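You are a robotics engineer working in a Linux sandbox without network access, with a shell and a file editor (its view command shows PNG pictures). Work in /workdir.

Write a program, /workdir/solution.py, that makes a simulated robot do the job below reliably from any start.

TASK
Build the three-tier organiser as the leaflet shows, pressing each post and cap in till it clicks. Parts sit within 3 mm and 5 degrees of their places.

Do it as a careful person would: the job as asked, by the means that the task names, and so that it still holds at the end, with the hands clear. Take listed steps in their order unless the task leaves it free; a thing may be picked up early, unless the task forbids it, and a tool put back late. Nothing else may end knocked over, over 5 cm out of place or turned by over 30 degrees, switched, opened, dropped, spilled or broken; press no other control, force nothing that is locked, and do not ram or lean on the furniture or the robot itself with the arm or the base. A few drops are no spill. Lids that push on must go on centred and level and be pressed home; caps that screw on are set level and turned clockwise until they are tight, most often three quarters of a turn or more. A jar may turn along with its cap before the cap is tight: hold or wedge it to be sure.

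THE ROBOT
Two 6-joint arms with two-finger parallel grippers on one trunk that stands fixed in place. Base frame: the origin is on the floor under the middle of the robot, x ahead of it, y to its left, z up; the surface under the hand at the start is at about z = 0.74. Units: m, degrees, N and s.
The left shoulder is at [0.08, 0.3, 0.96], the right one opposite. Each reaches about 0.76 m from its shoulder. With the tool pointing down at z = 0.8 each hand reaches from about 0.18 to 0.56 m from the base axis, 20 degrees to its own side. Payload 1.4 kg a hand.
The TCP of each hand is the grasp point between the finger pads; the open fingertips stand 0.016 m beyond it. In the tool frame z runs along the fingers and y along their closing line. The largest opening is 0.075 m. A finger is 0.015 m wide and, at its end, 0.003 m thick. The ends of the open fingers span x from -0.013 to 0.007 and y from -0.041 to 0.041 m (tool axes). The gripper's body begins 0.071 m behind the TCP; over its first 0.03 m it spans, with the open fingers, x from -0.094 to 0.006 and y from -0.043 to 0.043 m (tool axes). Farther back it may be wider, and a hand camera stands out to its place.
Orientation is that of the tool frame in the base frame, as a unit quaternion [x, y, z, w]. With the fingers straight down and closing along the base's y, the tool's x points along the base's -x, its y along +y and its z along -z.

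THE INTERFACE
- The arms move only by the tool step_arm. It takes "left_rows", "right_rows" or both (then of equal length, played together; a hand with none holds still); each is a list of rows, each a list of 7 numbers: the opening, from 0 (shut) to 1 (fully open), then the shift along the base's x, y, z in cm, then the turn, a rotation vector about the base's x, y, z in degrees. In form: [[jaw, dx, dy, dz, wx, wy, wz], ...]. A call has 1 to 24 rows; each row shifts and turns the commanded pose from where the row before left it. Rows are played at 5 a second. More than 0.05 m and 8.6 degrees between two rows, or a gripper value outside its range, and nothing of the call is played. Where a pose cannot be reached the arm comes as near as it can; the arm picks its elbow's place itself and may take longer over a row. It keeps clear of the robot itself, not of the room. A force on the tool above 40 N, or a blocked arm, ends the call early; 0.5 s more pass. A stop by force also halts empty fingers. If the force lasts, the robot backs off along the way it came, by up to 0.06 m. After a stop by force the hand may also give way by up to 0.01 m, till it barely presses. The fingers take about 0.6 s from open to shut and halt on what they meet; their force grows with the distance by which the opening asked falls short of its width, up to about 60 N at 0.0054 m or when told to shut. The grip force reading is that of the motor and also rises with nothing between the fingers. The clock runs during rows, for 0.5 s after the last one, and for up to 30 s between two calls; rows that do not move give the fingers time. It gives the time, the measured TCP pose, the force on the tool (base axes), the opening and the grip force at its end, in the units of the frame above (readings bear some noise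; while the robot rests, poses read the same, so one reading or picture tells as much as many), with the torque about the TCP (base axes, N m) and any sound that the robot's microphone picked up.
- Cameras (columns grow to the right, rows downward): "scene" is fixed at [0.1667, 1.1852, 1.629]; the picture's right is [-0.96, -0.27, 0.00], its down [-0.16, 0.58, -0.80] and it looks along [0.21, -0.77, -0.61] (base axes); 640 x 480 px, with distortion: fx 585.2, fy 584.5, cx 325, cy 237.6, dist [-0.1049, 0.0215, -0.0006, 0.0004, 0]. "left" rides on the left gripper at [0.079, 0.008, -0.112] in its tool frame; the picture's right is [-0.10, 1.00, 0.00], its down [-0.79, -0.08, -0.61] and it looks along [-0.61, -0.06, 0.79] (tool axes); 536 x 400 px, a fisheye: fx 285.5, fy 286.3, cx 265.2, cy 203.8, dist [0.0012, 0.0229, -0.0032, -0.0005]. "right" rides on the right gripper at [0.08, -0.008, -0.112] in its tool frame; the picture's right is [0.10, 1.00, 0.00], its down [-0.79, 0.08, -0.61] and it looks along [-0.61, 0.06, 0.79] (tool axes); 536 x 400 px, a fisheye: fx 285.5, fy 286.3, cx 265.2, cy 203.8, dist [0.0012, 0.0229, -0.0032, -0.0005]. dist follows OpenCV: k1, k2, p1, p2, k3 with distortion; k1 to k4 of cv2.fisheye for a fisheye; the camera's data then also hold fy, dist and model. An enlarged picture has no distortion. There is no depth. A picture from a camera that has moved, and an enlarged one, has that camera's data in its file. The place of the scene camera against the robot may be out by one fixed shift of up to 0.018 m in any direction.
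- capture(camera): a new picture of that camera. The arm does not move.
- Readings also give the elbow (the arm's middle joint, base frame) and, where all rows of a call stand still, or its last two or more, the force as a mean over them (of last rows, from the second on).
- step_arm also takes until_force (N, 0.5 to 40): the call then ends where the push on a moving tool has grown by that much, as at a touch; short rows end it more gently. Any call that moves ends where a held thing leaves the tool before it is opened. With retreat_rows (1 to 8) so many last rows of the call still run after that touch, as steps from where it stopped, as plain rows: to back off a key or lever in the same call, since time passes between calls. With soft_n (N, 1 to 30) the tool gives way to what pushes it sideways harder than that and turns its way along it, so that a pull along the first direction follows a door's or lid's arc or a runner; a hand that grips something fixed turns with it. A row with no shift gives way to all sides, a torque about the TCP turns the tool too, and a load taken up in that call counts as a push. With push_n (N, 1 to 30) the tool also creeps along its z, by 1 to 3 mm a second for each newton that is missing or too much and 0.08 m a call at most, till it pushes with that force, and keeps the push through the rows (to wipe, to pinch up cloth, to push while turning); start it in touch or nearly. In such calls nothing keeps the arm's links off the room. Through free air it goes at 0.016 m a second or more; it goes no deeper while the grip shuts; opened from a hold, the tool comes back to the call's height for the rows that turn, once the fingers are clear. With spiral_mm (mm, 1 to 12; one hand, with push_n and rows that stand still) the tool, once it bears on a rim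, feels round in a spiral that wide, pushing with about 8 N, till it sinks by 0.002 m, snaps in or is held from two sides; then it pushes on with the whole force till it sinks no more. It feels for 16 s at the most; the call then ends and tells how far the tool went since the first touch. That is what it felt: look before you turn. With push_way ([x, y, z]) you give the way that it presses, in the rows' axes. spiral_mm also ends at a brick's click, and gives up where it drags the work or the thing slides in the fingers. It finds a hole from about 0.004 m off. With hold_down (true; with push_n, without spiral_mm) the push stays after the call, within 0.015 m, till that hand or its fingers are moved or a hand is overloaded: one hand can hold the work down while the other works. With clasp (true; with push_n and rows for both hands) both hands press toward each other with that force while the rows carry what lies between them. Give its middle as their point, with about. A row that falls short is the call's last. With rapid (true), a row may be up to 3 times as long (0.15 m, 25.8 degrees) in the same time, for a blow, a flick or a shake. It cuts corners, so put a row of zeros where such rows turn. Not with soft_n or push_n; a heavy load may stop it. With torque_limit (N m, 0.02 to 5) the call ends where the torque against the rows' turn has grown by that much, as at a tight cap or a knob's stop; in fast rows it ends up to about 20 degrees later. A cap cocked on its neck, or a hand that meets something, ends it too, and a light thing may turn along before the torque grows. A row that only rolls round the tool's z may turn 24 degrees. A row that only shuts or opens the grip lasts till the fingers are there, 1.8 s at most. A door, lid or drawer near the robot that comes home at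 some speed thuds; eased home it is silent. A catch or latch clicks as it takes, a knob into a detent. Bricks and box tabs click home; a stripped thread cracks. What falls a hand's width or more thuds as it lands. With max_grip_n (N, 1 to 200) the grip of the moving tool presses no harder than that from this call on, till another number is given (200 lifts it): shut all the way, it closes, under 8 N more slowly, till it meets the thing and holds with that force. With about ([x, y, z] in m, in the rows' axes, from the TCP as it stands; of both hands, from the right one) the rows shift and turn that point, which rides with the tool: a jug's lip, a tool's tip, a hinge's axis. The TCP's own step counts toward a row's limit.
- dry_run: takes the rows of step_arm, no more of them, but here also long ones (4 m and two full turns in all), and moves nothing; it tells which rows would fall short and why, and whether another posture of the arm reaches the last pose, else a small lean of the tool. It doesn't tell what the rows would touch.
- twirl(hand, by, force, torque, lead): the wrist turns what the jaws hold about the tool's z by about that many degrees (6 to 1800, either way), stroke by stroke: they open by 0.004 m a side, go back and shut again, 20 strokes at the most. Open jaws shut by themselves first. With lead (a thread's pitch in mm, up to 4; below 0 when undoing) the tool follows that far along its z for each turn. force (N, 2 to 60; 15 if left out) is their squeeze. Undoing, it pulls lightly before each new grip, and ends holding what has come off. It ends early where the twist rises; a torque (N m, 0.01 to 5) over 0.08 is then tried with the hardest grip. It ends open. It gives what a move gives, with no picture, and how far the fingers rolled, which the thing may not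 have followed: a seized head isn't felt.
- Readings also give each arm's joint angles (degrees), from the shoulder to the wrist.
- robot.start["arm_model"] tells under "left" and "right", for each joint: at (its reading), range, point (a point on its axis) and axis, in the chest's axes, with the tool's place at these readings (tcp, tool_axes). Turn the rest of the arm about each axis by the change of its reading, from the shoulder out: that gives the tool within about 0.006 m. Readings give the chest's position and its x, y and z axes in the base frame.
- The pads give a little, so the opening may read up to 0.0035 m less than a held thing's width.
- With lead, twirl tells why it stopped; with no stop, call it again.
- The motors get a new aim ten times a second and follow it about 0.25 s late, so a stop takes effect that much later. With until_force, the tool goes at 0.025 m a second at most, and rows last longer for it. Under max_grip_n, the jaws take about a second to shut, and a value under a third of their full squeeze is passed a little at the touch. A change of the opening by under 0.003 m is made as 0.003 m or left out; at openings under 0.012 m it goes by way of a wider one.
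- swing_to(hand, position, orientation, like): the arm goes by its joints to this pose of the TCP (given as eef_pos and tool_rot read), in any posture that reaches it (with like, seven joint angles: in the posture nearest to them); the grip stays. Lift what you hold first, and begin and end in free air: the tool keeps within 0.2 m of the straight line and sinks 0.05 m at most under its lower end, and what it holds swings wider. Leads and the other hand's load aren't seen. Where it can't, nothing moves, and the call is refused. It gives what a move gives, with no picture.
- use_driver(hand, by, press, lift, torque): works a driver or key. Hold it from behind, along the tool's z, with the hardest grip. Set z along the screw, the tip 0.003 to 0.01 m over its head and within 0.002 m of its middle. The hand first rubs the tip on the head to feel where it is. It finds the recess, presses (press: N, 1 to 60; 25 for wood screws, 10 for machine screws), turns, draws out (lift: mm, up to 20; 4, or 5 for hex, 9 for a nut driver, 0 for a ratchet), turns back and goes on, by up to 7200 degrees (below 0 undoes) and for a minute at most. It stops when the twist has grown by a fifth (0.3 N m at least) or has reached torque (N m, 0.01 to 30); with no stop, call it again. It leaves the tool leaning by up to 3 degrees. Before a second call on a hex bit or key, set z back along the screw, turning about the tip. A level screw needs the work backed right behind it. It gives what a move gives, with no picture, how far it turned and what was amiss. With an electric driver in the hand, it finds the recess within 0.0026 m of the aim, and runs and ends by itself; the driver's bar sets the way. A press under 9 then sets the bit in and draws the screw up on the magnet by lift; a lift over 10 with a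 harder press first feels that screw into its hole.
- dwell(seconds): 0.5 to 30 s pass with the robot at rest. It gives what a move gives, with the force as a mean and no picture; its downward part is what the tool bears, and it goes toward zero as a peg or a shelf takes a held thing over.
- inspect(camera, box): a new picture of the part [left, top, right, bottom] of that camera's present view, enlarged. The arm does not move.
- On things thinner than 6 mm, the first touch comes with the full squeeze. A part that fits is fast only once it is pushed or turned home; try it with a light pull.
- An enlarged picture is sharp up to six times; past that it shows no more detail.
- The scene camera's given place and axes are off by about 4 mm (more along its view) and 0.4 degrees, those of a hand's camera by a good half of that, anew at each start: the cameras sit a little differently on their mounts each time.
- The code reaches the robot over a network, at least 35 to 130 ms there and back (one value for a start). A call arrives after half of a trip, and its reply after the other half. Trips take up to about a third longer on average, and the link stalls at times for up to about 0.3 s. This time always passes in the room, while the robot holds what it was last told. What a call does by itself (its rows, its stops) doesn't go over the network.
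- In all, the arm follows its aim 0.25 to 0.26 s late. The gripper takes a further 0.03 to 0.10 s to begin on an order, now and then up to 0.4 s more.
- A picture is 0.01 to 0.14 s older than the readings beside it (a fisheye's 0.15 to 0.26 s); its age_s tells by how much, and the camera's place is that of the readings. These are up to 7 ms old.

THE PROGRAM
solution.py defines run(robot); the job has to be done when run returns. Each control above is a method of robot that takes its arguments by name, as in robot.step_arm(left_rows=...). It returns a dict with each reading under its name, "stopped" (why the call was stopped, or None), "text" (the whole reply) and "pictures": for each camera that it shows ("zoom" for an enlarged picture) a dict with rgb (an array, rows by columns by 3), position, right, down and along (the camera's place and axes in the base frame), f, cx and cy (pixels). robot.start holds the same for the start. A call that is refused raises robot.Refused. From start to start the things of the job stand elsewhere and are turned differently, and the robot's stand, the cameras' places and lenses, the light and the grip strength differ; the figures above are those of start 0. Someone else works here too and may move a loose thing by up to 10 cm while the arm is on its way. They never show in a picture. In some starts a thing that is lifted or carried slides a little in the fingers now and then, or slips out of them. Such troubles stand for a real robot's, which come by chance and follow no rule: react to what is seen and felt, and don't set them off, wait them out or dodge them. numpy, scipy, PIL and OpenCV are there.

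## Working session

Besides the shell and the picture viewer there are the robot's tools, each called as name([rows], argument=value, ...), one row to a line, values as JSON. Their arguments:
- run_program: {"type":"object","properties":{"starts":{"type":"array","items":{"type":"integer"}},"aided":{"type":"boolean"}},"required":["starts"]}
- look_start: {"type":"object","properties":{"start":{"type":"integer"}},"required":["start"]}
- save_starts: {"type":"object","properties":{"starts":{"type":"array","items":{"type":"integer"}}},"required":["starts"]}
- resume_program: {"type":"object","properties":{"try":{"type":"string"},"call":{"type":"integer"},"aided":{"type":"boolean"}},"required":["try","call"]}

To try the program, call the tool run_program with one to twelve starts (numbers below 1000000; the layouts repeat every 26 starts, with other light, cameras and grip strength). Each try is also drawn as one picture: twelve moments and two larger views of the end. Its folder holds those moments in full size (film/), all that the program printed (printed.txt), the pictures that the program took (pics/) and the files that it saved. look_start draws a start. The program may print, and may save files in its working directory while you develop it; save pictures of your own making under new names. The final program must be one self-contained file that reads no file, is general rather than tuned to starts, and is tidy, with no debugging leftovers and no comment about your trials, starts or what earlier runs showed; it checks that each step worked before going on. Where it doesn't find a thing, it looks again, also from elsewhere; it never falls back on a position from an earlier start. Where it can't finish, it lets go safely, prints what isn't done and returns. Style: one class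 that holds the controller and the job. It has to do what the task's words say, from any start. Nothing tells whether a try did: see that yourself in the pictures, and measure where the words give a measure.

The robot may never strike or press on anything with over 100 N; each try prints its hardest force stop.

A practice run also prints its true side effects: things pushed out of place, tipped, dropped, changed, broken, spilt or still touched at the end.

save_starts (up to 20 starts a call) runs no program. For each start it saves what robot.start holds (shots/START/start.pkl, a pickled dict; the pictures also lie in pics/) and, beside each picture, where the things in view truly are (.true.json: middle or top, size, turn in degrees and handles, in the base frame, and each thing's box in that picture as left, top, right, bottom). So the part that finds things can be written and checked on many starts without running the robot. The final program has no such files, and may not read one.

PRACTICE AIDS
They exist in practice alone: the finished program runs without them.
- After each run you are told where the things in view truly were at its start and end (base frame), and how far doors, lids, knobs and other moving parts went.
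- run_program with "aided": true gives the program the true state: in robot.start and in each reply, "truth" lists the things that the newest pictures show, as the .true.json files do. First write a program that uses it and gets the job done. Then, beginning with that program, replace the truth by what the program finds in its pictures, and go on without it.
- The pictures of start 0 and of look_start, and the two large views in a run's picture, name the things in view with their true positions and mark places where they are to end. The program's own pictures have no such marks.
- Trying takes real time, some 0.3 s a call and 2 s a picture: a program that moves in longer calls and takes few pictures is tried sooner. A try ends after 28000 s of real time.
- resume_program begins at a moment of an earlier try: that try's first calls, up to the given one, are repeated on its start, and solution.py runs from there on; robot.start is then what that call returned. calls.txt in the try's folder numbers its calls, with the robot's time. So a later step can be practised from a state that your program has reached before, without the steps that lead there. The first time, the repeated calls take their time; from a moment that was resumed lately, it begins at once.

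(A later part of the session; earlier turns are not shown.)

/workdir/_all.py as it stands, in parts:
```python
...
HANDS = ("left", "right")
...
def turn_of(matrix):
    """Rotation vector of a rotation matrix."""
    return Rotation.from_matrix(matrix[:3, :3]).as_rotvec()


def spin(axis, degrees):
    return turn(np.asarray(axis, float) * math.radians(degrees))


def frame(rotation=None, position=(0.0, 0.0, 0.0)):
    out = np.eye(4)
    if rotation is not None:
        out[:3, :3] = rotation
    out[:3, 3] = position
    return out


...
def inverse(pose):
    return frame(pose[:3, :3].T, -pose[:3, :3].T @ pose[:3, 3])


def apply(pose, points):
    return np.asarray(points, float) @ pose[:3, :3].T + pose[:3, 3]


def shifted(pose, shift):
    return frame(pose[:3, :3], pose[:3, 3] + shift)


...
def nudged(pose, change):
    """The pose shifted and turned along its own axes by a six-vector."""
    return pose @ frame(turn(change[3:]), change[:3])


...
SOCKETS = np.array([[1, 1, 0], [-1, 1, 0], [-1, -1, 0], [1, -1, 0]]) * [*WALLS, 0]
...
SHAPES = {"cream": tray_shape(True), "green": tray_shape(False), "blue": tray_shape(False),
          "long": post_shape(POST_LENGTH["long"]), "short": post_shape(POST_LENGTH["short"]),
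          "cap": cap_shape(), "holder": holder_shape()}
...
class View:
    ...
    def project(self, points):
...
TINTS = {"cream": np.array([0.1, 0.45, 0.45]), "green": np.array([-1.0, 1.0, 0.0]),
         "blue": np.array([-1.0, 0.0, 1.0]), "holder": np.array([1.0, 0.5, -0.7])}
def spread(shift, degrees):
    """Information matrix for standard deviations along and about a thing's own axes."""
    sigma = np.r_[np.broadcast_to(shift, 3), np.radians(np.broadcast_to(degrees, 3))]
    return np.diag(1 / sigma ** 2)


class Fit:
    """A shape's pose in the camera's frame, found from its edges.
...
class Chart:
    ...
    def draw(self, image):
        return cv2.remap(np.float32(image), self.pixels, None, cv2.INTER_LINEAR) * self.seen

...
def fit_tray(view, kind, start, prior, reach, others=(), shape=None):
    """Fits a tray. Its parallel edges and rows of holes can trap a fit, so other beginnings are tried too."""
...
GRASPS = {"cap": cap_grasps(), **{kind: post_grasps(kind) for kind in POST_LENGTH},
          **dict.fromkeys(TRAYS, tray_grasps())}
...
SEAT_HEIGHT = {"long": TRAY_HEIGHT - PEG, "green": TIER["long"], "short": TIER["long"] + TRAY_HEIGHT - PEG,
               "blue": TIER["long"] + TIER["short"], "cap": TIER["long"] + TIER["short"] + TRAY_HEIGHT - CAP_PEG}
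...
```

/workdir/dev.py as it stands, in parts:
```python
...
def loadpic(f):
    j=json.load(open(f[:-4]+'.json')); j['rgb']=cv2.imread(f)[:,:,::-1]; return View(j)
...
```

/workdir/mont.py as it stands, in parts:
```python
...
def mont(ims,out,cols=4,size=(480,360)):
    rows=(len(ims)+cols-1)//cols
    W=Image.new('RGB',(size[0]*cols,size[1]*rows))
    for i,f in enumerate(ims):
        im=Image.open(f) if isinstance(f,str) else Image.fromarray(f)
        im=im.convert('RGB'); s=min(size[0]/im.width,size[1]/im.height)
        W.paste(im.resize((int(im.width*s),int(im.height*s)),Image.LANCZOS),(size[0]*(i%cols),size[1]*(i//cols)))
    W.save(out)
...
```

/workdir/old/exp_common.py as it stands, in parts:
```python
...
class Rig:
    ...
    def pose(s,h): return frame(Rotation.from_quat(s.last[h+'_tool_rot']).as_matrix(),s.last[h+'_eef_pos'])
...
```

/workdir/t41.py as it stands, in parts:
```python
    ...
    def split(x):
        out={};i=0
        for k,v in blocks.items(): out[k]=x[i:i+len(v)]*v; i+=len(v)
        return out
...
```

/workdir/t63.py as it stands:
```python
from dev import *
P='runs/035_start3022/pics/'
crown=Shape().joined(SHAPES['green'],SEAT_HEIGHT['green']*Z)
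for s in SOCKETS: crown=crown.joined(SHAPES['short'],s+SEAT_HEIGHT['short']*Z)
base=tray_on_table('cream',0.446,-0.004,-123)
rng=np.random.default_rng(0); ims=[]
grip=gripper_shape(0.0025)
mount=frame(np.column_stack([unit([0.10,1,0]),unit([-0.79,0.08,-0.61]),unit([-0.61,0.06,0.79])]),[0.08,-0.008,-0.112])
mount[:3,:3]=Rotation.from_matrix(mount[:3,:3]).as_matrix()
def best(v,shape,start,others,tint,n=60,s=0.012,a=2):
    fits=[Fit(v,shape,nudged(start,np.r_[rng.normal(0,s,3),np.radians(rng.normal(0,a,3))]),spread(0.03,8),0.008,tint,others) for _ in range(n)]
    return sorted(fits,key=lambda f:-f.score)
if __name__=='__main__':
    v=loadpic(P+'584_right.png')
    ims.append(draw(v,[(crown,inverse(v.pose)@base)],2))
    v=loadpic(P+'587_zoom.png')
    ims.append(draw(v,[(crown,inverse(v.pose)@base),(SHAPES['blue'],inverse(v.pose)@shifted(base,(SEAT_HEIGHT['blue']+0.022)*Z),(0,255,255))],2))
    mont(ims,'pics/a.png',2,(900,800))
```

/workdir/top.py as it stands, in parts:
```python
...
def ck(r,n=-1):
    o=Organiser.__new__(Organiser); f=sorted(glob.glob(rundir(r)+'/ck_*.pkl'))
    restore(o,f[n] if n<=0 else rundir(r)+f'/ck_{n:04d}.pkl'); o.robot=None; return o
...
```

View /workdir/pics/a.png

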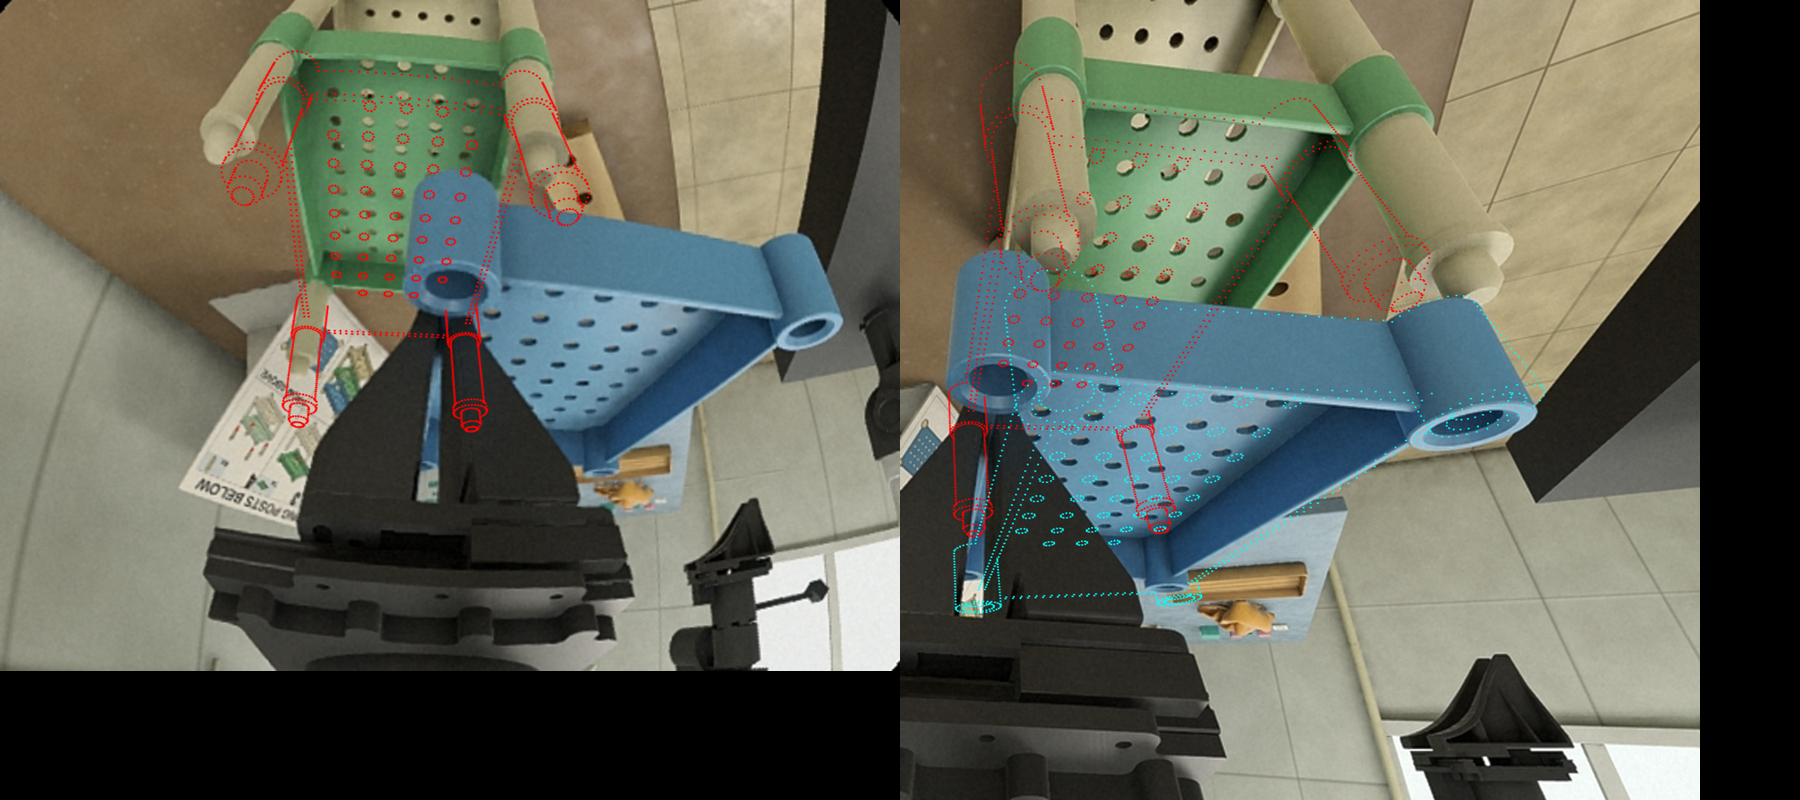

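```bash
cd /workdir && cat > t64.py <<'E'
from t63 import *
np.set_printoptions(precision=1,suppress=True,linewidth=200)
def search(v,shape,start,others,tint,n=40):
    b=best(v,shape,start,others,tint,n,0.015,3)[0]
    for _ in range(2): b=max([b]+best(v,shape,b.pose,others,tint,12,0.007,1.2)[:1],key=lambda f:f.score)
    return b
G=[(grip,inverse(mount))]
v=loadpic(P+'587_zoom.png')
bl=search(v,SHAPES['blue'],inverse(v.pose)@shifted(base,(SEAT_HEIGHT['blue']+0.022)*Z),G,TINTS['blue'],80)
v0=loadpic(P+'584_right.png'); O=G+[(SHAPES['blue'],bl.pose)]
c=search(v0,crown,inverse(v0.pose)@shifted(base,0.025*Z),O,None,120); corr=c.pose@inverse(inverse(v0.pose)@base)
print('blue',bl.score,'crown',c.score,c.count); ims=[draw(v0,[(crown,c.pose,(255,0,0),O),(SHAPES['blue'],bl.pose,(255,255,0),G)],2)]
world=v0.pose@c.pose
for n in ('587_zoom','599_zoom','605_right','608_zoom','618_zoom','628_zoom','639_zoom','649_zoom','656_zoom','664_zoom','676_zoom','685_zoom','690_zoom'):
    v=loadpic(P+n+'.png'); b=best(v,SHAPES['blue'],bl.pose,G,TINTS['blue'],6,0.002,0.5)[0]; O=G+[(SHAPES['blue'],b.pose)]
    k=best(v,crown,inverse(v.pose)@world,O,None,24,0.004,0.8)[0]
    rel=inverse(k.pose)@b.pose; err=apply(rel,SOCKETS)-SOCKETS-SEAT_HEIGHT['blue']*Z
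    print(n,round(b.score,2),round(k.score,2),round(k.count),err.mean(0)*1000,np.degrees(turn_of(rel)),'crown in raw world',(v.pose@k.pose@frame(None,0.2*Z))[:3,3]*1000,flush=True)
    if n in('587_zoom','599_zoom','639_zoom'): ims.append(draw(v,[(crown,k.pose,(255,0,0),O),(SHAPES['blue'],b.pose,(255,255,0),G)],2))
mont(ims,'pics/a.png',2,(800,700))
E
timeout 550 python3 t64.py
```

```text
blue 0.4110939904050066 crown 0.33465541846899394 160.31333166338686
587_zoom 0.41 0.35 50 [ 67.8  15.1 -34.5] [10.8 -0.9  7.1] crown in raw world [ 491.8   67.5 1006.4]
599_zoom 0.4 0.36 51 [ 70.5  13.7 -33. ] [16.1  1.8  1.1] crown in raw world [495.2  73.9 991. ]
605_right 0.39 0.35 141 [ 73.2 -63.1 -27.8] [10.5 -5.4 11.5] crown in raw world [493.5  56.4 999.5]
608_zoom 0.4 0.35 50 [ 66.5  10.9 -34.8] [ 9.6 -0.5 10.7] crown in raw world [ 491.4   64.7 1007.8]
618_zoom 0.4 0.47 55 [ 76.5  11.1 -33.5] [ 7.5  8.3 10.5] crown in raw world [502.   75.7 984.6]
628_zoom 0.39 0.31 53 [ 66.9   1.4 -27.3] [9.7 5.9 8.5] crown in raw world [504.4  61.3 991.3]
639_zoom 0.39 0.36 51 [ 65.   14.3 -36. ] [10.9 -1.5  7.5] crown in raw world [494.2  66.1 997.1]
649_zoom 0.39 0.41 56 [ 81.2  14.5 -26.2] [10.5  2.6  8. ] crown in raw world [495.5  75.7 993.1]
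656_zoom 0.41 0.43 55 [ 77.7  10.2 -26.8] [14.2 -0.8  5.1] crown in raw world [495.6  71.5 991.8]
664_zoom 0.37 0.39 59 [ 72.3   0.8 -33.1] [10.2  7.9  8.7] crown in raw world [508.4  67.8 988.7]
676_zoom 0.42 0.37 53 [ 62.1  13.6 -33.7] [10.  -2.2  8.6] crown in raw world [493.3  62.1 996.3]
685_zoom 0.4 0.35 45 [ 75.9  14.  -20.4] [10.9 -4.   8. ] crown in raw world [491.9  69.8 993.6]
690_zoom 0.38 0.41 60 [ 68.1   8.1 -29.8] [13.4  2.5  6.3] crown in raw world [496.3  62.1 992.7]
```

```bash
cd /workdir && cat > t64.py <<'E'
from t63 import *
from scipy.optimize import least_squares
np.set_printoptions(precision=1,suppress=True,linewidth=200)
G=[(grip,inverse(mount))]
v=loadpic(P+'587_zoom.png')
fs=[(Fit(v,SHAPES['blue'],inverse(mount)@inverse(g.pose),spread(0.01,5),0.008,TINTS['blue'],G),i) for i,g in enumerate(GRASPS['blue']) if g.firm and g.pose[1,3]>0.04 and abs(g.pose[0,3])>0.01]
fs.sort(key=lambda f:-f[0].score); print([(round(f.score,2),i) for f,i in fs[:5]])
bl=max([fit_tray(v,'blue',f.pose,spread(0.01,5),0.008,G) for f,i in fs[:4]],key=lambda f:f.score); gi=fs[0][1]
print('blue',bl.score,GRASPS['blue'][gi].pose[:3,3]*1000, 'vs nominal',(mount@bl.pose@GRASPS['blue'][gi].pose)[:3,3]*1000,np.degrees(turn_of(mount@bl.pose@GRASPS['blue'][gi].pose)))
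v0=loadpic(P+'584_right.png'); O=G+[(SHAPES['blue'],bl.pose)]
top=SEAT_HEIGHT['short']+0.081; s0=inverse(v0.pose)@base
px=np.array([(214,155),(557,190),(297,385),(283,45),(522,52)])/1.679
cands=v0.project(apply(s0,SOCKETS+top*Z)); idx=[np.linalg.norm(cands-np.array(p)/1.679,axis=1).argmin() for p in((240,195),(567,215),(297,422))]
pts=np.array([SOCKETS[i]+top*Z for i in idx]+[SOCKETS[i]+(SEAT_HEIGHT['green']+0.03)*Z for i in idx[:2]])
r=least_squares(lambda c:(v0.project(apply(nudged(s0,c),pts))-px).ravel(),np.zeros(6))
c=fit_tray(v0,'cream',nudged(s0,r.x),spread(0.02,6),0.008,O,crown)
print('crown',c.score,c.count); ims=[draw(v0,[(crown,c.pose,(255,0,0),O),(SHAPES['blue'],bl.pose,(255,255,0),G)],2)]
world=v0.pose@c.pose
for n in ('587_zoom','599_zoom','605_right','608_zoom','618_zoom','628_zoom','639_zoom','649_zoom','656_zoom','664_zoom','676_zoom','685_zoom','690_zoom'):
    v=loadpic(P+n+'.png'); b=fit_tray(v,'blue',bl.pose,spread(0.005,3),0.004,G); O=G+[(SHAPES['blue'],b.pose)]
    k=fit_tray(v,'cream',inverse(v.pose)@world,spread(0.02,2),0.008,O,crown)
    rel=inverse(k.pose)@b.pose; err=apply(rel,SOCKETS)-SOCKETS-SEAT_HEIGHT['blue']*Z
    rel=rel if rel[0,0]>0 else rel@frame(spin(Z,180)); err=apply(rel,SOCKETS)-SOCKETS-SEAT_HEIGHT['blue']*Z
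    print(n,round(b.score,2),round(k.score,2),round(k.count),err.mean(0)*1000,np.degrees(turn_of(rel)),'crown in raw world',(v.pose@k.pose@frame(None,0.2*Z))[:3,3]*1000,flush=True)
    if n in('587_zoom','599_zoom','639_zoom'): ims.append(draw(v,[(crown,k.pose,(255,0,0),O),(SHAPES['blue'],b.pose,(255,255,0),G)],2))
mont(ims,'pics/a.png',2,(800,700))
E
timeout 550 python3 t64.py
```

```text
[(0.62, 95), (0.56, 87), (0.43, 83), (0.41, 81), (0.35, 86)]
blue 0.6215842243803607 [60.9 55.  26.1] vs nominal [-1.6 -0.7 -2. ] [0.  0.1 0.2]
crown 0.6877307852369253 628.5859377065498
587_zoom 0.62 0.26 170 [-4.2 16.4 34.3] [-1.  -0.7 -1.6] crown in raw world [430.9  -9.5 934.5]
599_zoom 0.62 0.38 220 [-6.5 20.6 15.1] [ 1.3  2.1 -2.1] crown in raw world [434.8  -6.5 939.8]
605_right 0.65 0.68 601 [  2.7 -68.1  32.5] [-0.1 -1.1 -0. ] crown in raw world [443.5 -16.  934.7]
608_zoom 0.62 0.3 183 [ 1.7 10.5 29.5] [-0.9  1.   1.7] crown in raw world [436.   -6.4 939.1]
618_zoom 0.63 0.5 280 [-4.5  9.3 15.8] [-0.1  0.5 -0.7] crown in raw world [437.3 -12.4 943.2]
628_zoom 0.63 0.29 182 [-1.1 14.1 28.9] [-1.3  0.8  0.3] crown in raw world [435.4  -6.  938.9]
639_zoom 0.62 0.44 245 [-8.4 16.2 11.2] [ 0.8  2.3 -0.8] crown in raw world [437.6 -10.9 942.6]
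649_zoom 0.62 0.34 201 [-0.8  9.2 26.3] [-0.8 -0.5 -1. ] crown in raw world [434.3 -11.  941.7]
656_zoom 0.63 0.5 269 [-2.2  8.9 15.9] [-0.1  1.2  0.2] crown in raw world [438.7 -11.4 942.8]
664_zoom 0.62 0.31 183 [-0.8 12.3 25.6] [-0.8  0.5  0.7] crown in raw world [436.3  -6.9 938.7]
676_zoom 0.62 0.38 211 [-7.  19.  13.8] [ 0.8  3.3 -1.5] crown in raw world [435.2  -8.1 939.6]
685_zoom 0.63 0.3 172 [ 2.9 11.3 26.4] [-1.6  0.   0.5] crown in raw world [434.4  -7.5 939.9]
690_zoom 0.63 0.46 258 [-4.6 11.7 16.7] [-0.3  0.7 -1.3] crown in raw world [435.  -12.5 943. ]
```

View /workdir/pics/a.png

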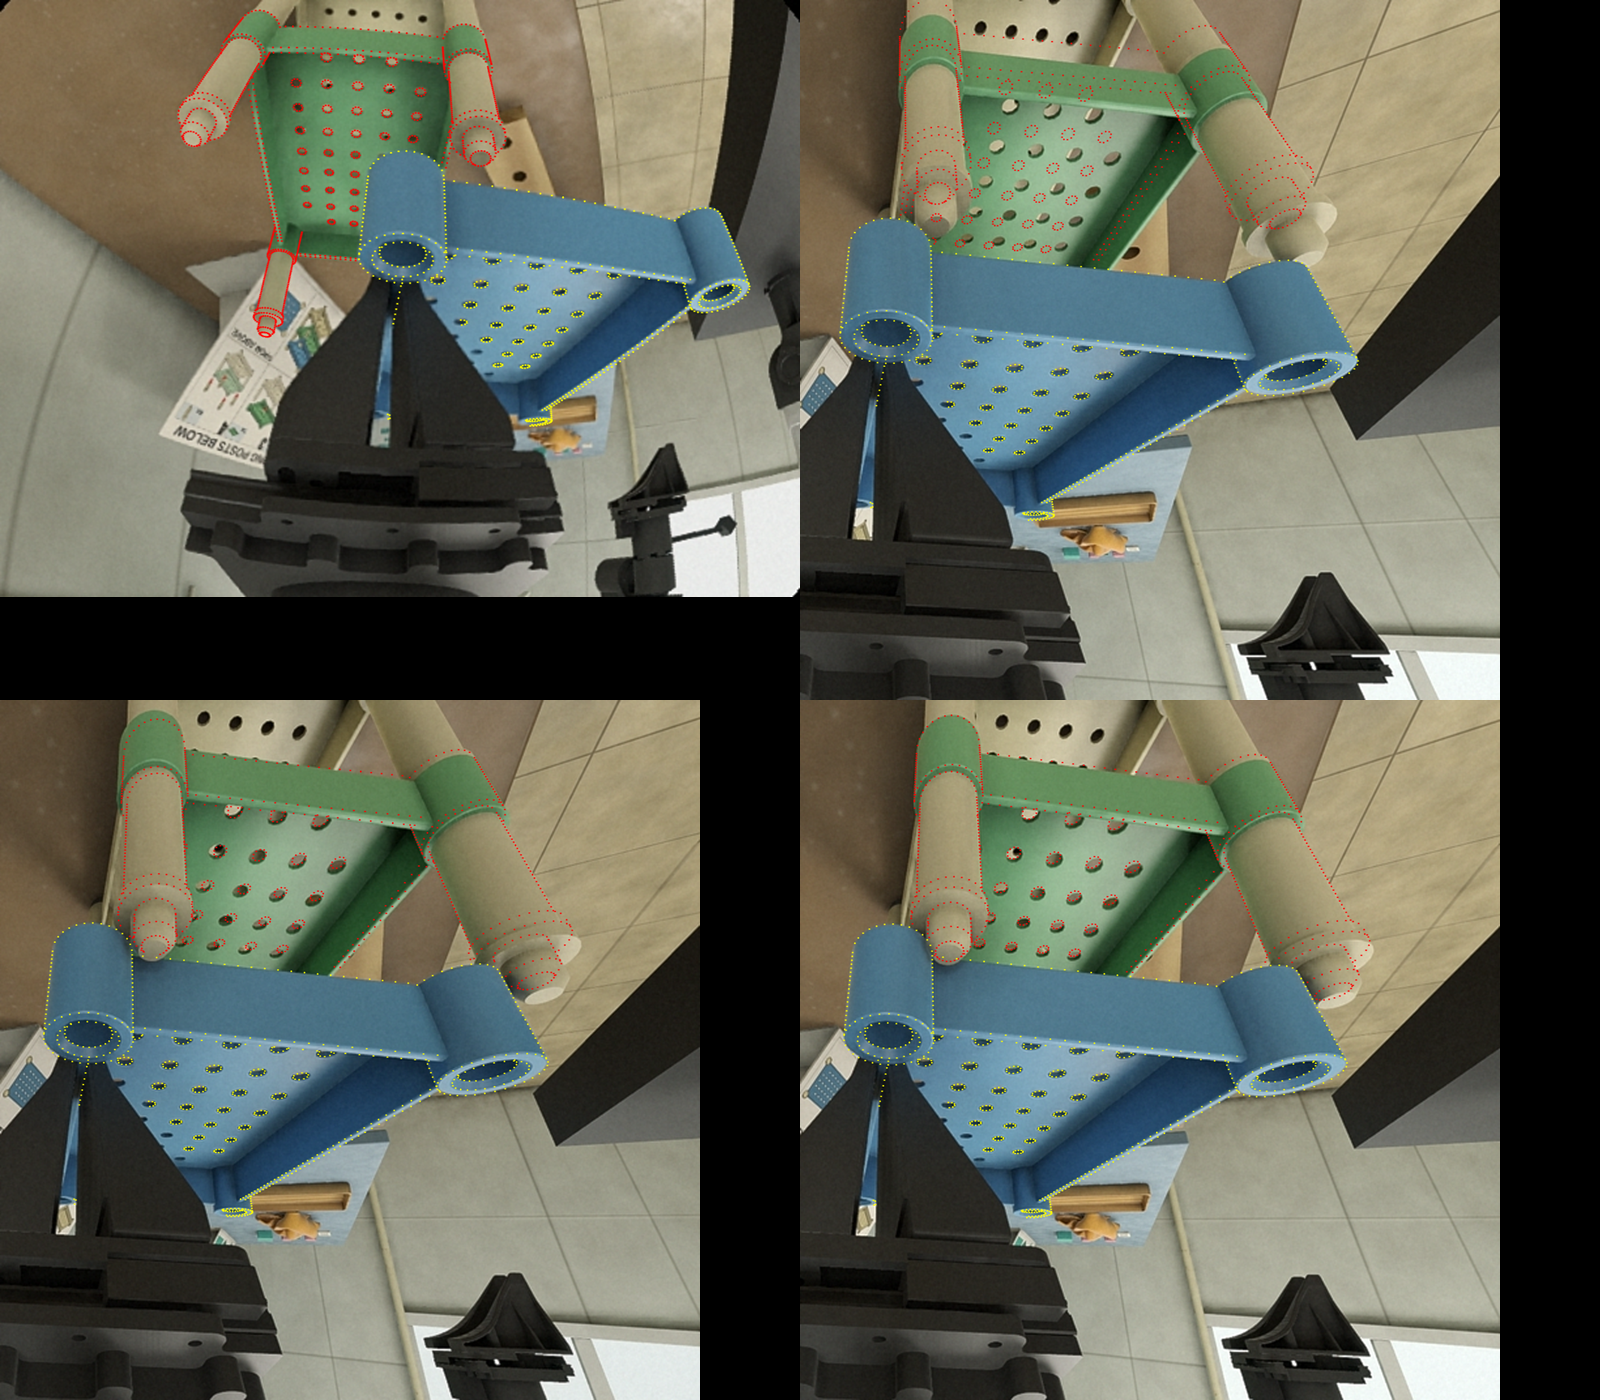

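```bash
cd /workdir && cat > t65.py <<'E'
exec(open('t64.py').read().split("for n in (")[0])
def refine(v,start,O):
    k=Fit(v,crown,start,spread(0.03,8),0.006,None,O)
    for it in range(6):
        k=max([k]+best(v,crown,k.pose,O,None,10,0.003,1.2)[:1],key=lambda f:f.score)
        if k.score>0.62: break
    return k
prev=None
for n in ('618_zoom','608_zoom','587_zoom','599_zoom','628_zoom','639_zoom','649_zoom','656_zoom','664_zoom','685_zoom','690_zoom','584_right','605_right','624_right','645_right'):
    v=loadpic(P+n+'.png'); b=fit_tray(v,'blue',bl.pose,spread(0.005,3),0.004,G); O=G+[(SHAPES['blue'],b.pose)]
    k=refine(v,inverse(v.pose)@(world if prev is None or 'right' in n else prev),O)
    if k.score>0.55 and 'zoom' in n: prev=v.pose@k.pose
    rel=inverse(k.pose)@b.pose; rel=rel if rel[0,0]>0 else rel@frame(spin(Z,180)); err=apply(rel,SOCKETS)-SOCKETS-SEAT_HEIGHT['blue']*Z
    w=v.pose@k.pose
    print(n,round(b.score,2),round(k.score,2),round(k.count),err.mean(0)*1000,np.degrees(turn_of(rel)),'crown in raw world',(w@frame(None,0.2*Z))[:3,3]*1000,np.degrees(turn_of(w@inverse(base))),'cam',v.pose[:3,3]*1000,flush=True)
E
timeout 570 python3 t65.py
```

```text
[(0.62, 95), (0.56, 87), (0.43, 83), (0.41, 81), (0.35, 86)]
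blue 0.6215842243803607 [60.9 55.  26.1] vs nominal [-1.6 -0.7 -2. ] [0.  0.1 0.2]
crown 0.6877307852369253 628.5859377065498
618_zoom 0.63 0.25 162 [-12.1  -2.4  22.9] [-1.6  1.4 -4.6] crown in raw world [444.1 -25.5 935.7] [-1.6  5.7  7.7] cam [ 422.4 -199.7 1049.3]
608_zoom 0.62 0.26 167 [-19.1  -4.3  30.2] [ 0.6 -4.1 -3.9] crown in raw world [440.  -29.9 936.9] [3.8 5.4 7.4] cam [ 425.4 -199.3 1061. ]
587_zoom 0.62 0.28 149 [ 9.7  0.8 24. ] [-0.6  1.9 -5.4] crown in raw world [451.1  -5.4 942.2] [-2.   7.9  7.8] cam [ 424.7 -199.7 1060.9]
599_zoom 0.62 0.29 176 [-21.7   0.9  22. ] [ 1.5 -0.3  5.5] crown in raw world [442.2 -26.9 931.3] [ 1.3  6.2 -2.3] cam [ 430.  -198.  1041.8]
628_zoom 0.63 0.3 189 [-8.6 -9.1 20.8] [ 2.9 -2.5 -1.1] crown in raw world [452.  -22.6 944.6] [3.4 8.7 3.4] cam [ 425.9 -198.  1060. ]
639_zoom 0.62 0.3 161 [ 1.5 -3.  15.9] [ 3.6  3.  -3.5] crown in raw world [458.  -11.4 935.3] [-0.   9.4  6.6] cam [ 428.8 -199.2 1041.2]
649_zoom 0.62 0.31 187 [18.2  5.6 41.5] [-2.8  6.1  4.8] crown in raw world [445.3  -1.3 923. ] [-7.4  8.4 -1.8] cam [ 420.7 -200.9 1061.1]
656_zoom 0.63 0.66 354 [-3.6  9.  13.7] [-0.   1.  -0.1] crown in raw world [438.1 -12.6 945.1] [-0.8  7.   3.2] cam [ 422.6 -200.3 1049.6]
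664_zoom 0.62 0.65 369 [-7.  11.9 14.9] [ 0.1 -0.9 -0.4] crown in raw world [434.6 -12.  949.8] [-0.3  6.9  3.1] cam [ 424.9 -196.8 1059.2]
685_zoom 0.63 0.62 339 [-3.  10.9 16.3] [-0.7 -1.1 -0.6] crown in raw world [432.7 -12.4 950.5] [-0.3  6.8  2.5] cam [ 420.8 -198.4 1064.8]
690_zoom 0.63 0.66 355 [-4.7 10.1 14.2] [-0.2  1.4 -0.5] crown in raw world [436.6 -13.3 945.5] [-0.8  6.9  2.8] cam [ 420.7 -199.  1052.6]
584_right 0.65 0.69 628 [ 10.2 -81.5  36.4] [ 0.6 -1.  -0.3] crown in raw world [445.9 -16.8 931.1] [-1.7  7.5  3.2] cam [ 351.8 -165.9 1077.5]
605_right 0.65 0.69 602 [  2.7 -68.1  32.5] [-0.1 -1.1 -0. ] crown in raw world [443.5 -16.  934.7] [-1.6  7.3  3.1] cam [ 365.6 -165.9 1074.3]
624_right 0.63 0.67 588 [  5.9 -69.6  31.3] [ 0.4 -1.4 -0. ] crown in raw world [444.6 -16.1 933.8] [-1.6  7.3  3. ] cam [ 362.8 -167.1 1074.2]
645_right 0.65 0.68 596 [  5.9 -69.   33.7] [-0.6 -1.3 -0.4] crown in raw world [443.5 -16.  934.4] [-1.6  7.3  3. ] cam [ 362.9 -167.9 1075.9]
```

```bash
cd /workdir && python3 - <<'E'
import glob,re,collections
for run in (28,29,30,32,33,34,36):
    c=collections.Counter(); m=collections.Counter(); who=[]
    for f in sorted(glob.glob(f'runs/{run:03d}_start*/notes.txt')):
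        kind=None
        for l in open(f):
            if l.startswith('move BUILD'): kind=l.split()[2]; c[kind]+=1
            if l.startswith('MISSED'):
                m[kind]+=1
                if kind in('green','blue'): who.append(f.split('/')[1][9:]+kind[0])
    print(run,dict(c),'missed',dict(m),who)
E
grep -h -A12 "move BUILD blue" runs/036_start3022/notes.txt runs/036_start3056/notes.txt | cut -c1-150
```

```text
28 {'long': 51, 'green': 12, 'short': 64, 'blue': 11, 'cap': 44} missed {'long': 14} []
29 {'long': 48, 'green': 12, 'short': 48, 'blue': 11, 'cap': 49} missed {'long': 1, 'blue': 1} ['66b']
30 {'long': 47, 'green': 11, 'short': 44, 'blue': 11, 'cap': 45} missed {'blue': 1, 'long': 13, 'short': 4} ['54b']
32 {'long': 49, 'green': 13, 'short': 49, 'blue': 13, 'cap': 48} missed {'short': 1, 'long': 1} []
33 {'long': 49, 'green': 12, 'short': 47, 'blue': 12, 'cap': 44} missed {'short': 1} []
34 {'long': 48, 'green': 13, 'short': 49, 'blue': 12, 'cap': 48} missed {} []
36 {'long': 40, 'green': 11, 'short': 41, 'blue': 11, 'cap': 41} missed {'long': 1} []
move BUILD blue right cost 1.6 beta -24 pick [-24.  69.  47.  49.  80. -19.] place [28. 14. 93. 59. 99. 26.]
sight blue 0.75 532 [-17.11   3.35   3.38]
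sight blue 0.73 499 [ 4.48 -1.14 -2.3 ]
settled [-2.6   1.2  -1.46]
width 0.0024 52.1
load blue 0.67 345 [ 1.61  0.07 -0.96] [ 0.14 -0.69  0.09]
load blue 0.61 317 [ 0.02  0.01 -0.22] [0.01 0.09 0.04]
sight cream 0.69 670 [ 8.7  -0.34 -1.47]
load blue 0.61 311 [-0.1   0.07  0.08] [-0.03  0.01 -0.02]
entry [-0.36  0.47 14.38] [0. 0. 0.]
load blue 0.61 312 [ 0.07 -0.08 -0.03] [-0.51 -0.04  0.11]
height [ 0.03 -0.05  0.15  0.24] [-2.29 -1.52]
[ck 553 t=856] cap
--
move BUILD blue right cost 1.2 beta -24 pick [  6.  54.  74.  27. 103.  34.] place [ 37.  23.  78.  55. 104.  38.]
sight blue 0.74 515 [ 1.02 -0.42 -1.49]
sight blue 0.75 491 [-0.5   0.21  0.17]
settled [-1.68 -0.13 -2.64]
width 0.0024 57.8
load blue 0.67 350 [-0.16 -0.18  0.21] [ 0.04 -1.3  -0.25]
load blue 0.59 306 [-0.05  0.13  0.18] [ 0.07  0.05 -0.05]
sight cream 0.65 548 [1.99 0.25 0.55]
load blue 0.58 296 [-0.05  0.01 -0.01] [ 0.01 -0.04  0.01]
entry [-0.04 -0.25 15.89] [0. 0. 0.]
load blue 0.6 307 [-0.   -0.05 -0.1 ] [-0.64 -0.14  0.16]
height [-0.3   0.19  0.39 -0.1 ] [-0.95 -2.03]
[ck 596 t=876] cap
```

```bash
cd /workdir && grep -E "^(move|sight|fingers|REMARK|site)" runs/036_start3022/notes.txt | cut -c1-120 | head -120; cat > t66.py <<'E'
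from top import *
np.set_printoptions(precision=2,suppress=True,linewidth=200)
for r in ('36:3022','36:3048','36:3056'):
  for n in (0,-1):
    o=ck(r,n)
    for h in HANDS:
        e=o.calibration.state[o.calibration.slots[h]]; print(r,n,h,e[:6],e[6:12],e[12:18]*1000,e[18:]*1000)
E
python3 t66.py
```

```text
fingers right 0.7 [-1.84 -1.73  0.04]
sight cream 0.47 328 [ 22.36  26.09 -34.17]
sight green 0.27 150 [ 1.57 15.79 -5.1 ]
sight blue 0.73 515 [ 30.09  -9.88 -39.14]
sight cream 0.81 621 [-14.36  -1.62   3.18]
sight blue 0.68 425 [-0.14 -4.55 -2.29]
sight cream 0.73 512 [ 6.18 -0.39 -4.74]
sight green 0.51 345 [ 6.98 12.12 -6.52]
sight green 0.25 182 [30.82 22.19 -0.45]
sight blue 0.47 328 [1.33 2.86 0.03]
sight blue 0.23 169 [-4.11  0.93  0.07]
sight blue 0.25 179 [-17.36  13.36   0.73]
sight blue 0.79 258 [ 0.72 -0.72  0.12]
sight blue 0.63 441 [ 0.04 -0.13  1.81]
sight cream 0.15 109 [-1.1  -1.63 -1.71]
sight blue 0.39 273 [ 2.68 -2.05  0.22]
sight blue 0.27 198 [0.87 6.22 1.19]
sight blue 0.2 148 [-9.82 -3.37  3.05]
fingers left 0.74 [ 1.15  0.27 -3.86]
sight cream 0.5 362 [-14.7   -6.29 -18.16]
sight cream 0.73 519 [ 1.79  0.06 -9.81]
sight green 0.72 540 [0.07 0.03 0.07]
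sight cream 0.73 569 [-0.69 -0.66 -0.01]
sight green 0.79 413 [ 0.15 -1.17 -1.62]
sight cream 0.82 616 [-2.23 -4.71  1.57]
sight green 0.74 582 [-0.82  0.12 -0.31]
sight cream 0.74 550 [-0.69 -1.31  0.7 ]
sight green 0.72 363 [ 0.82  0.09 -0.72]
sight cream 0.15 113 [ 2.4  -6.34 -0.02]
sight green 0.52 375 [ 0.9  -1.22  0.73]
sight green 0.52 373 [ 8.69 -0.41  0.7 ]
sight green 0.23 163 [14.09 11.34 -3.56]
sight green 0.67 466 [ 1.87 -0.16 -0.99]
sight green 0.25 174 [-8.42  4.7   0.74]
site [ 0.43 -0.03] 90.0 4
move shift short right cost 1.7 beta 54 pick [ 19.  49.  91.  16. 104.  25.] place [ 6. 57. 74. 20. 85. -5.]
move shift short right cost 5.2 beta 54 pick [  24.   66.   57.   56.   50. -105.] place [  7.  38. 112.   3.  78. -14.]
move shift cap left cost 1.3 beta -0 pick [ 42.  61.  60.  60.  89. -20.] place [19. 55. 73. 54. 89.  1.]
move shift short right cost 2.7 beta 54 pick [ 25.  31. 126.  -1. 105.  26.] place [ -7.  45.  95.  35. 121.  70.]
move shift cream left cost 4.6 beta -41 pick [ 15.  62.  63.  22.  66. -28.] place [  21.   65.   54.   73.   49. -106.]
sight cream 0.73 462 [ 0.56  0.43 -0.25]
sight cream 0.71 419 [-1.03 -0.54 -0.37]
sight cream 0.74 472 [ 1.91 -1.5   0.5 ]
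move BUILD long left cost 1.0 beta 48 pick [-17.  49.  96.  70.  52.  45.] place [ 62.  48.  90.  61. 135. -66.]
sight cream 0.83 430 [-2.51 -2.09  0.32]
sight cream 0.83 456 [0.53 0.09 0.44]
move BUILD long left cost 1.1 beta 48 pick [ -9.  46. 101.  63.  49.  54.] place [ 50.  57.  71.  59. 137. -82.]
sight cream 0.79 68 [-0.47 -0.06  0.08]
sight cream 0.8 65 [-0.16  0.44 -0.57]
move BUILD long left cost 1.2 beta 48 pick [-0. 49. 94. 66. 48. 54.] place [37. 62. 61. 58. 41. 92.]
sight cream 0.73 80 [2.01 0.76 0.23]
sight cream 0.81 69 [-0.09  0.03 -0.11]
move BUILD long right cost 1.3 beta 48 pick [ 68.  64.  62.  57. 135. -95.] place [ 42.  57.  73.  64. 136. -80.]
sight cream 0.64 121 [-0.43 -2.13  0.03]
sight cream 0.66 126 [-0.12 -0.25 -2.48]
move BUILD green left cost 1.0 beta -24 pick [-7. 56. 73. 30. 86. -8.] place [ 36.  28.  92.  42. 102.  35.]
sight green 0.75 488 [ 0.62 -0.75 -0.36]
sight green 0.73 471 [-0.19 -0.25 -0.09]
sight cream 0.74 612 [0.4  0.32 1.03]
move BUILD short right cost 1.1 beta 48 pick [ 7. 54. 84.  7. 85. -3.] place [ 54.  28. 102.  67. 135. -77.]
sight cream 0.76 427 [ 1.59 -1.07 -0.73]
sight cream 0.76 445 [-1.29  1.23 -0.82]
move BUILD short right cost 2.4 beta 48 pick [  6.  38. 119.  -9.  76. -14.] place [ 42.  40.  82.  62. 136. -94.]
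sight cream 0.71 92 [ 1.35 -0.13 -0.84]
sight cream 0.71 106 [-0.21  0.77 -0.18]
move BUILD short right cost 2.7 beta 54 pick [ -7.  46.  96.  33. 121.  68.] place [ 68.  42.  83.  57. 141. -96.]
sight cream 0.73 645 [-0.03  0.37  0.83]
sight cream 0.73 661 [-0.06 -0.03  0.32]
move BUILD short right cost 5.2 beta -68 pick [-45.  67.  58.  77.  74.  44.] place [ 24.  49.  68.  37.  24. -54.]
sight cream 0.7 265 [-8.16  1.03  1.45]
sight cream 0.72 301 [ 2.98 -0.1  -0.47]
move BUILD blue right cost 1.6 beta -24 pick [-24.  69.  47.  49.  80. -19.] place [28. 14. 93. 59. 99. 26.]
sight blue 0.75 532 [-17.11   3.35   3.38]
sight blue 0.73 499 [ 4.48 -1.14 -2.3 ]
sight cream 0.69 670 [ 8.7  -0.34 -1.47]
move BUILD cap right cost 1.1 beta -24 pick [ 1. 44. 95. 24. 89.  2.] place [28.  8. 95. 60. 88.  2.]
sight cream 0.76 445 [-0.93 -2.67 -0.04]
sight cream 0.75 349 [-0.66  1.02  0.75]
move BUILD cap left cost 1.1 beta -24 pick [ 19.  35. 110.  13.  89.   1.] place [38. 12. 90. 56. 90.  4.]
sight cream 0.77 437 [-2.73 -0.76 -0.16]
sight cream 0.74 361 [ 1.14 -0.18  0.75]
move BUILD cap left cost 1.3 beta -34 pick [-15.  34. 118.  -4.  91.   3.] place [31. 22. 79. 47. 91.  5.]
sight cream 0.77 454 [-0.87  1.34 -0.57]
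sight cream 0.78 442 [-0.4  -0.53  0.35]
move BUILD cap left cost 2.0 beta -44 pick [  4.  27. 140. -28.  92.   4.] place [45. 41. 55. 42. 89.  2.]
sight cream 0.78 164 [ 0.12 -0.25 -0.55]
sight cream 0.7 180 [ 0.16 -0.59  0.46]
36:3022 0 left [-0.43  0.87  0.31 -2.41  0.1  -0.98] [0.   1.14 0.03 3.34 5.91 0.04] [  7.54  -2.03   0.29   1.76 -22.45   1.87] [-1.82  0.66  1.04  0.06 -2.79  0.08]
36:3022 0 right [ 0.55  0.37 -0.45 -6.86  2.16 -0.28] [ 0.    1.86 -0.27  3.5   5.73  0.01] [ -8.61   2.12   1.19   6.39 -14.4    2.33] [ 1.63  4.11 -0.18  2.16 -0.41 -0.5 ]
36:3022 -1 left [-0.25  0.95  0.3  -2.41  0.09 -1.  ] [ 0.    1.14 -0.18  3.68  5.54  0.01] [  7.57  -1.34   0.47   3.38 -26.49   1.2 ] [-2.32  0.61  3.13 -0.57 -1.23  0.12]
36:3022 -1 right [ 0.66 -0.27  0.49 -7.75  2.57 -0.04] [0.   2.7  0.17 5.11 3.72 0.05] [-8.69  1.49  4.82  9.08 -8.15  2.8 ] [ 1.45  3.58 -1.93 -0.85 -2.   -0.33]
36:3048 0 left [-0.46  0.87  0.33 -2.4   0.05 -1.08] [0.   0.54 0.3  4.25 5.79 0.05] [  7.15  -1.97   1.56   3.93 -21.16   2.09] [-0.57 -0.72 -0.37 -2.15 -1.28  0.19]
36:3048 0 right [ 0.41  0.3  -0.76 -6.33  2.1   0.03] [ 0.    1.64 -0.4   3.43  5.75 -0.  ] [ -8.21   2.21   0.98   6.34 -13.74   1.78] [-0.58  2.78 -0.83 -0.37 -0.43 -0.31]
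36:3048 -1 left [-0.21  0.99  0.22 -2.36  0.1  -1.05] [0.   0.63 0.23 4.02 5.57 0.05] [  7.41  -1.5    1.28   4.4  -23.93   1.06] [-0.65 -1.02  0.12 -2.99 -0.55  0.21]
36:3048 -1 right [ 0.61 -0.39  0.71 -7.83  2.6   0.37] [0.   2.62 0.33 5.45 3.24 0.05] [-8.52  1.71  4.5   9.79 -7.84  2.62] [-1.79  2.05 -5.13 -3.8  -0.31 -0.18]
36:3056 0 left [-0.07  0.14  0.31  1.33 -1.99  3.27] [0.   1.49 0.07 4.31 5.87 0.02] [ -0.25   1.85  -4.2    3.61 -22.25   0.39] [-2.   -0.62 -0.75  0.43 -6.71 -0.45]
36:3056 0 right [-0.19  0.68  0.4   3.12 -0.12 -2.97] [0.   1.02 0.13 4.27 5.79 0.02] [  1.14  -1.5   -1.25  -0.71 -20.02  -0.82] [ 2.64 -1.87 -0.5  -0.84 -1.84 -0.27]
36:3056 -1 left [-0.13  0.52  0.36  0.95 -2.12  3.26] [0.   1.15 0.44 4.93 6.38 0.  ] [ -1.38   1.71  -1.53   2.46 -22.18   0.63] [-1.88 -0.71 -1.16  0.74 -6.32 -0.42]
36:3056 -1 right [-0.44  1.28  0.69  2.69 -0.46 -3.17] [0.   1.13 0.03 4.12 3.23 0.06] [  1.76  -1.43   1.86  -1.55 -25.35  -1.88] [ 4.26 -2.28 -2.52 -2.26 -6.2  -0.37]
```

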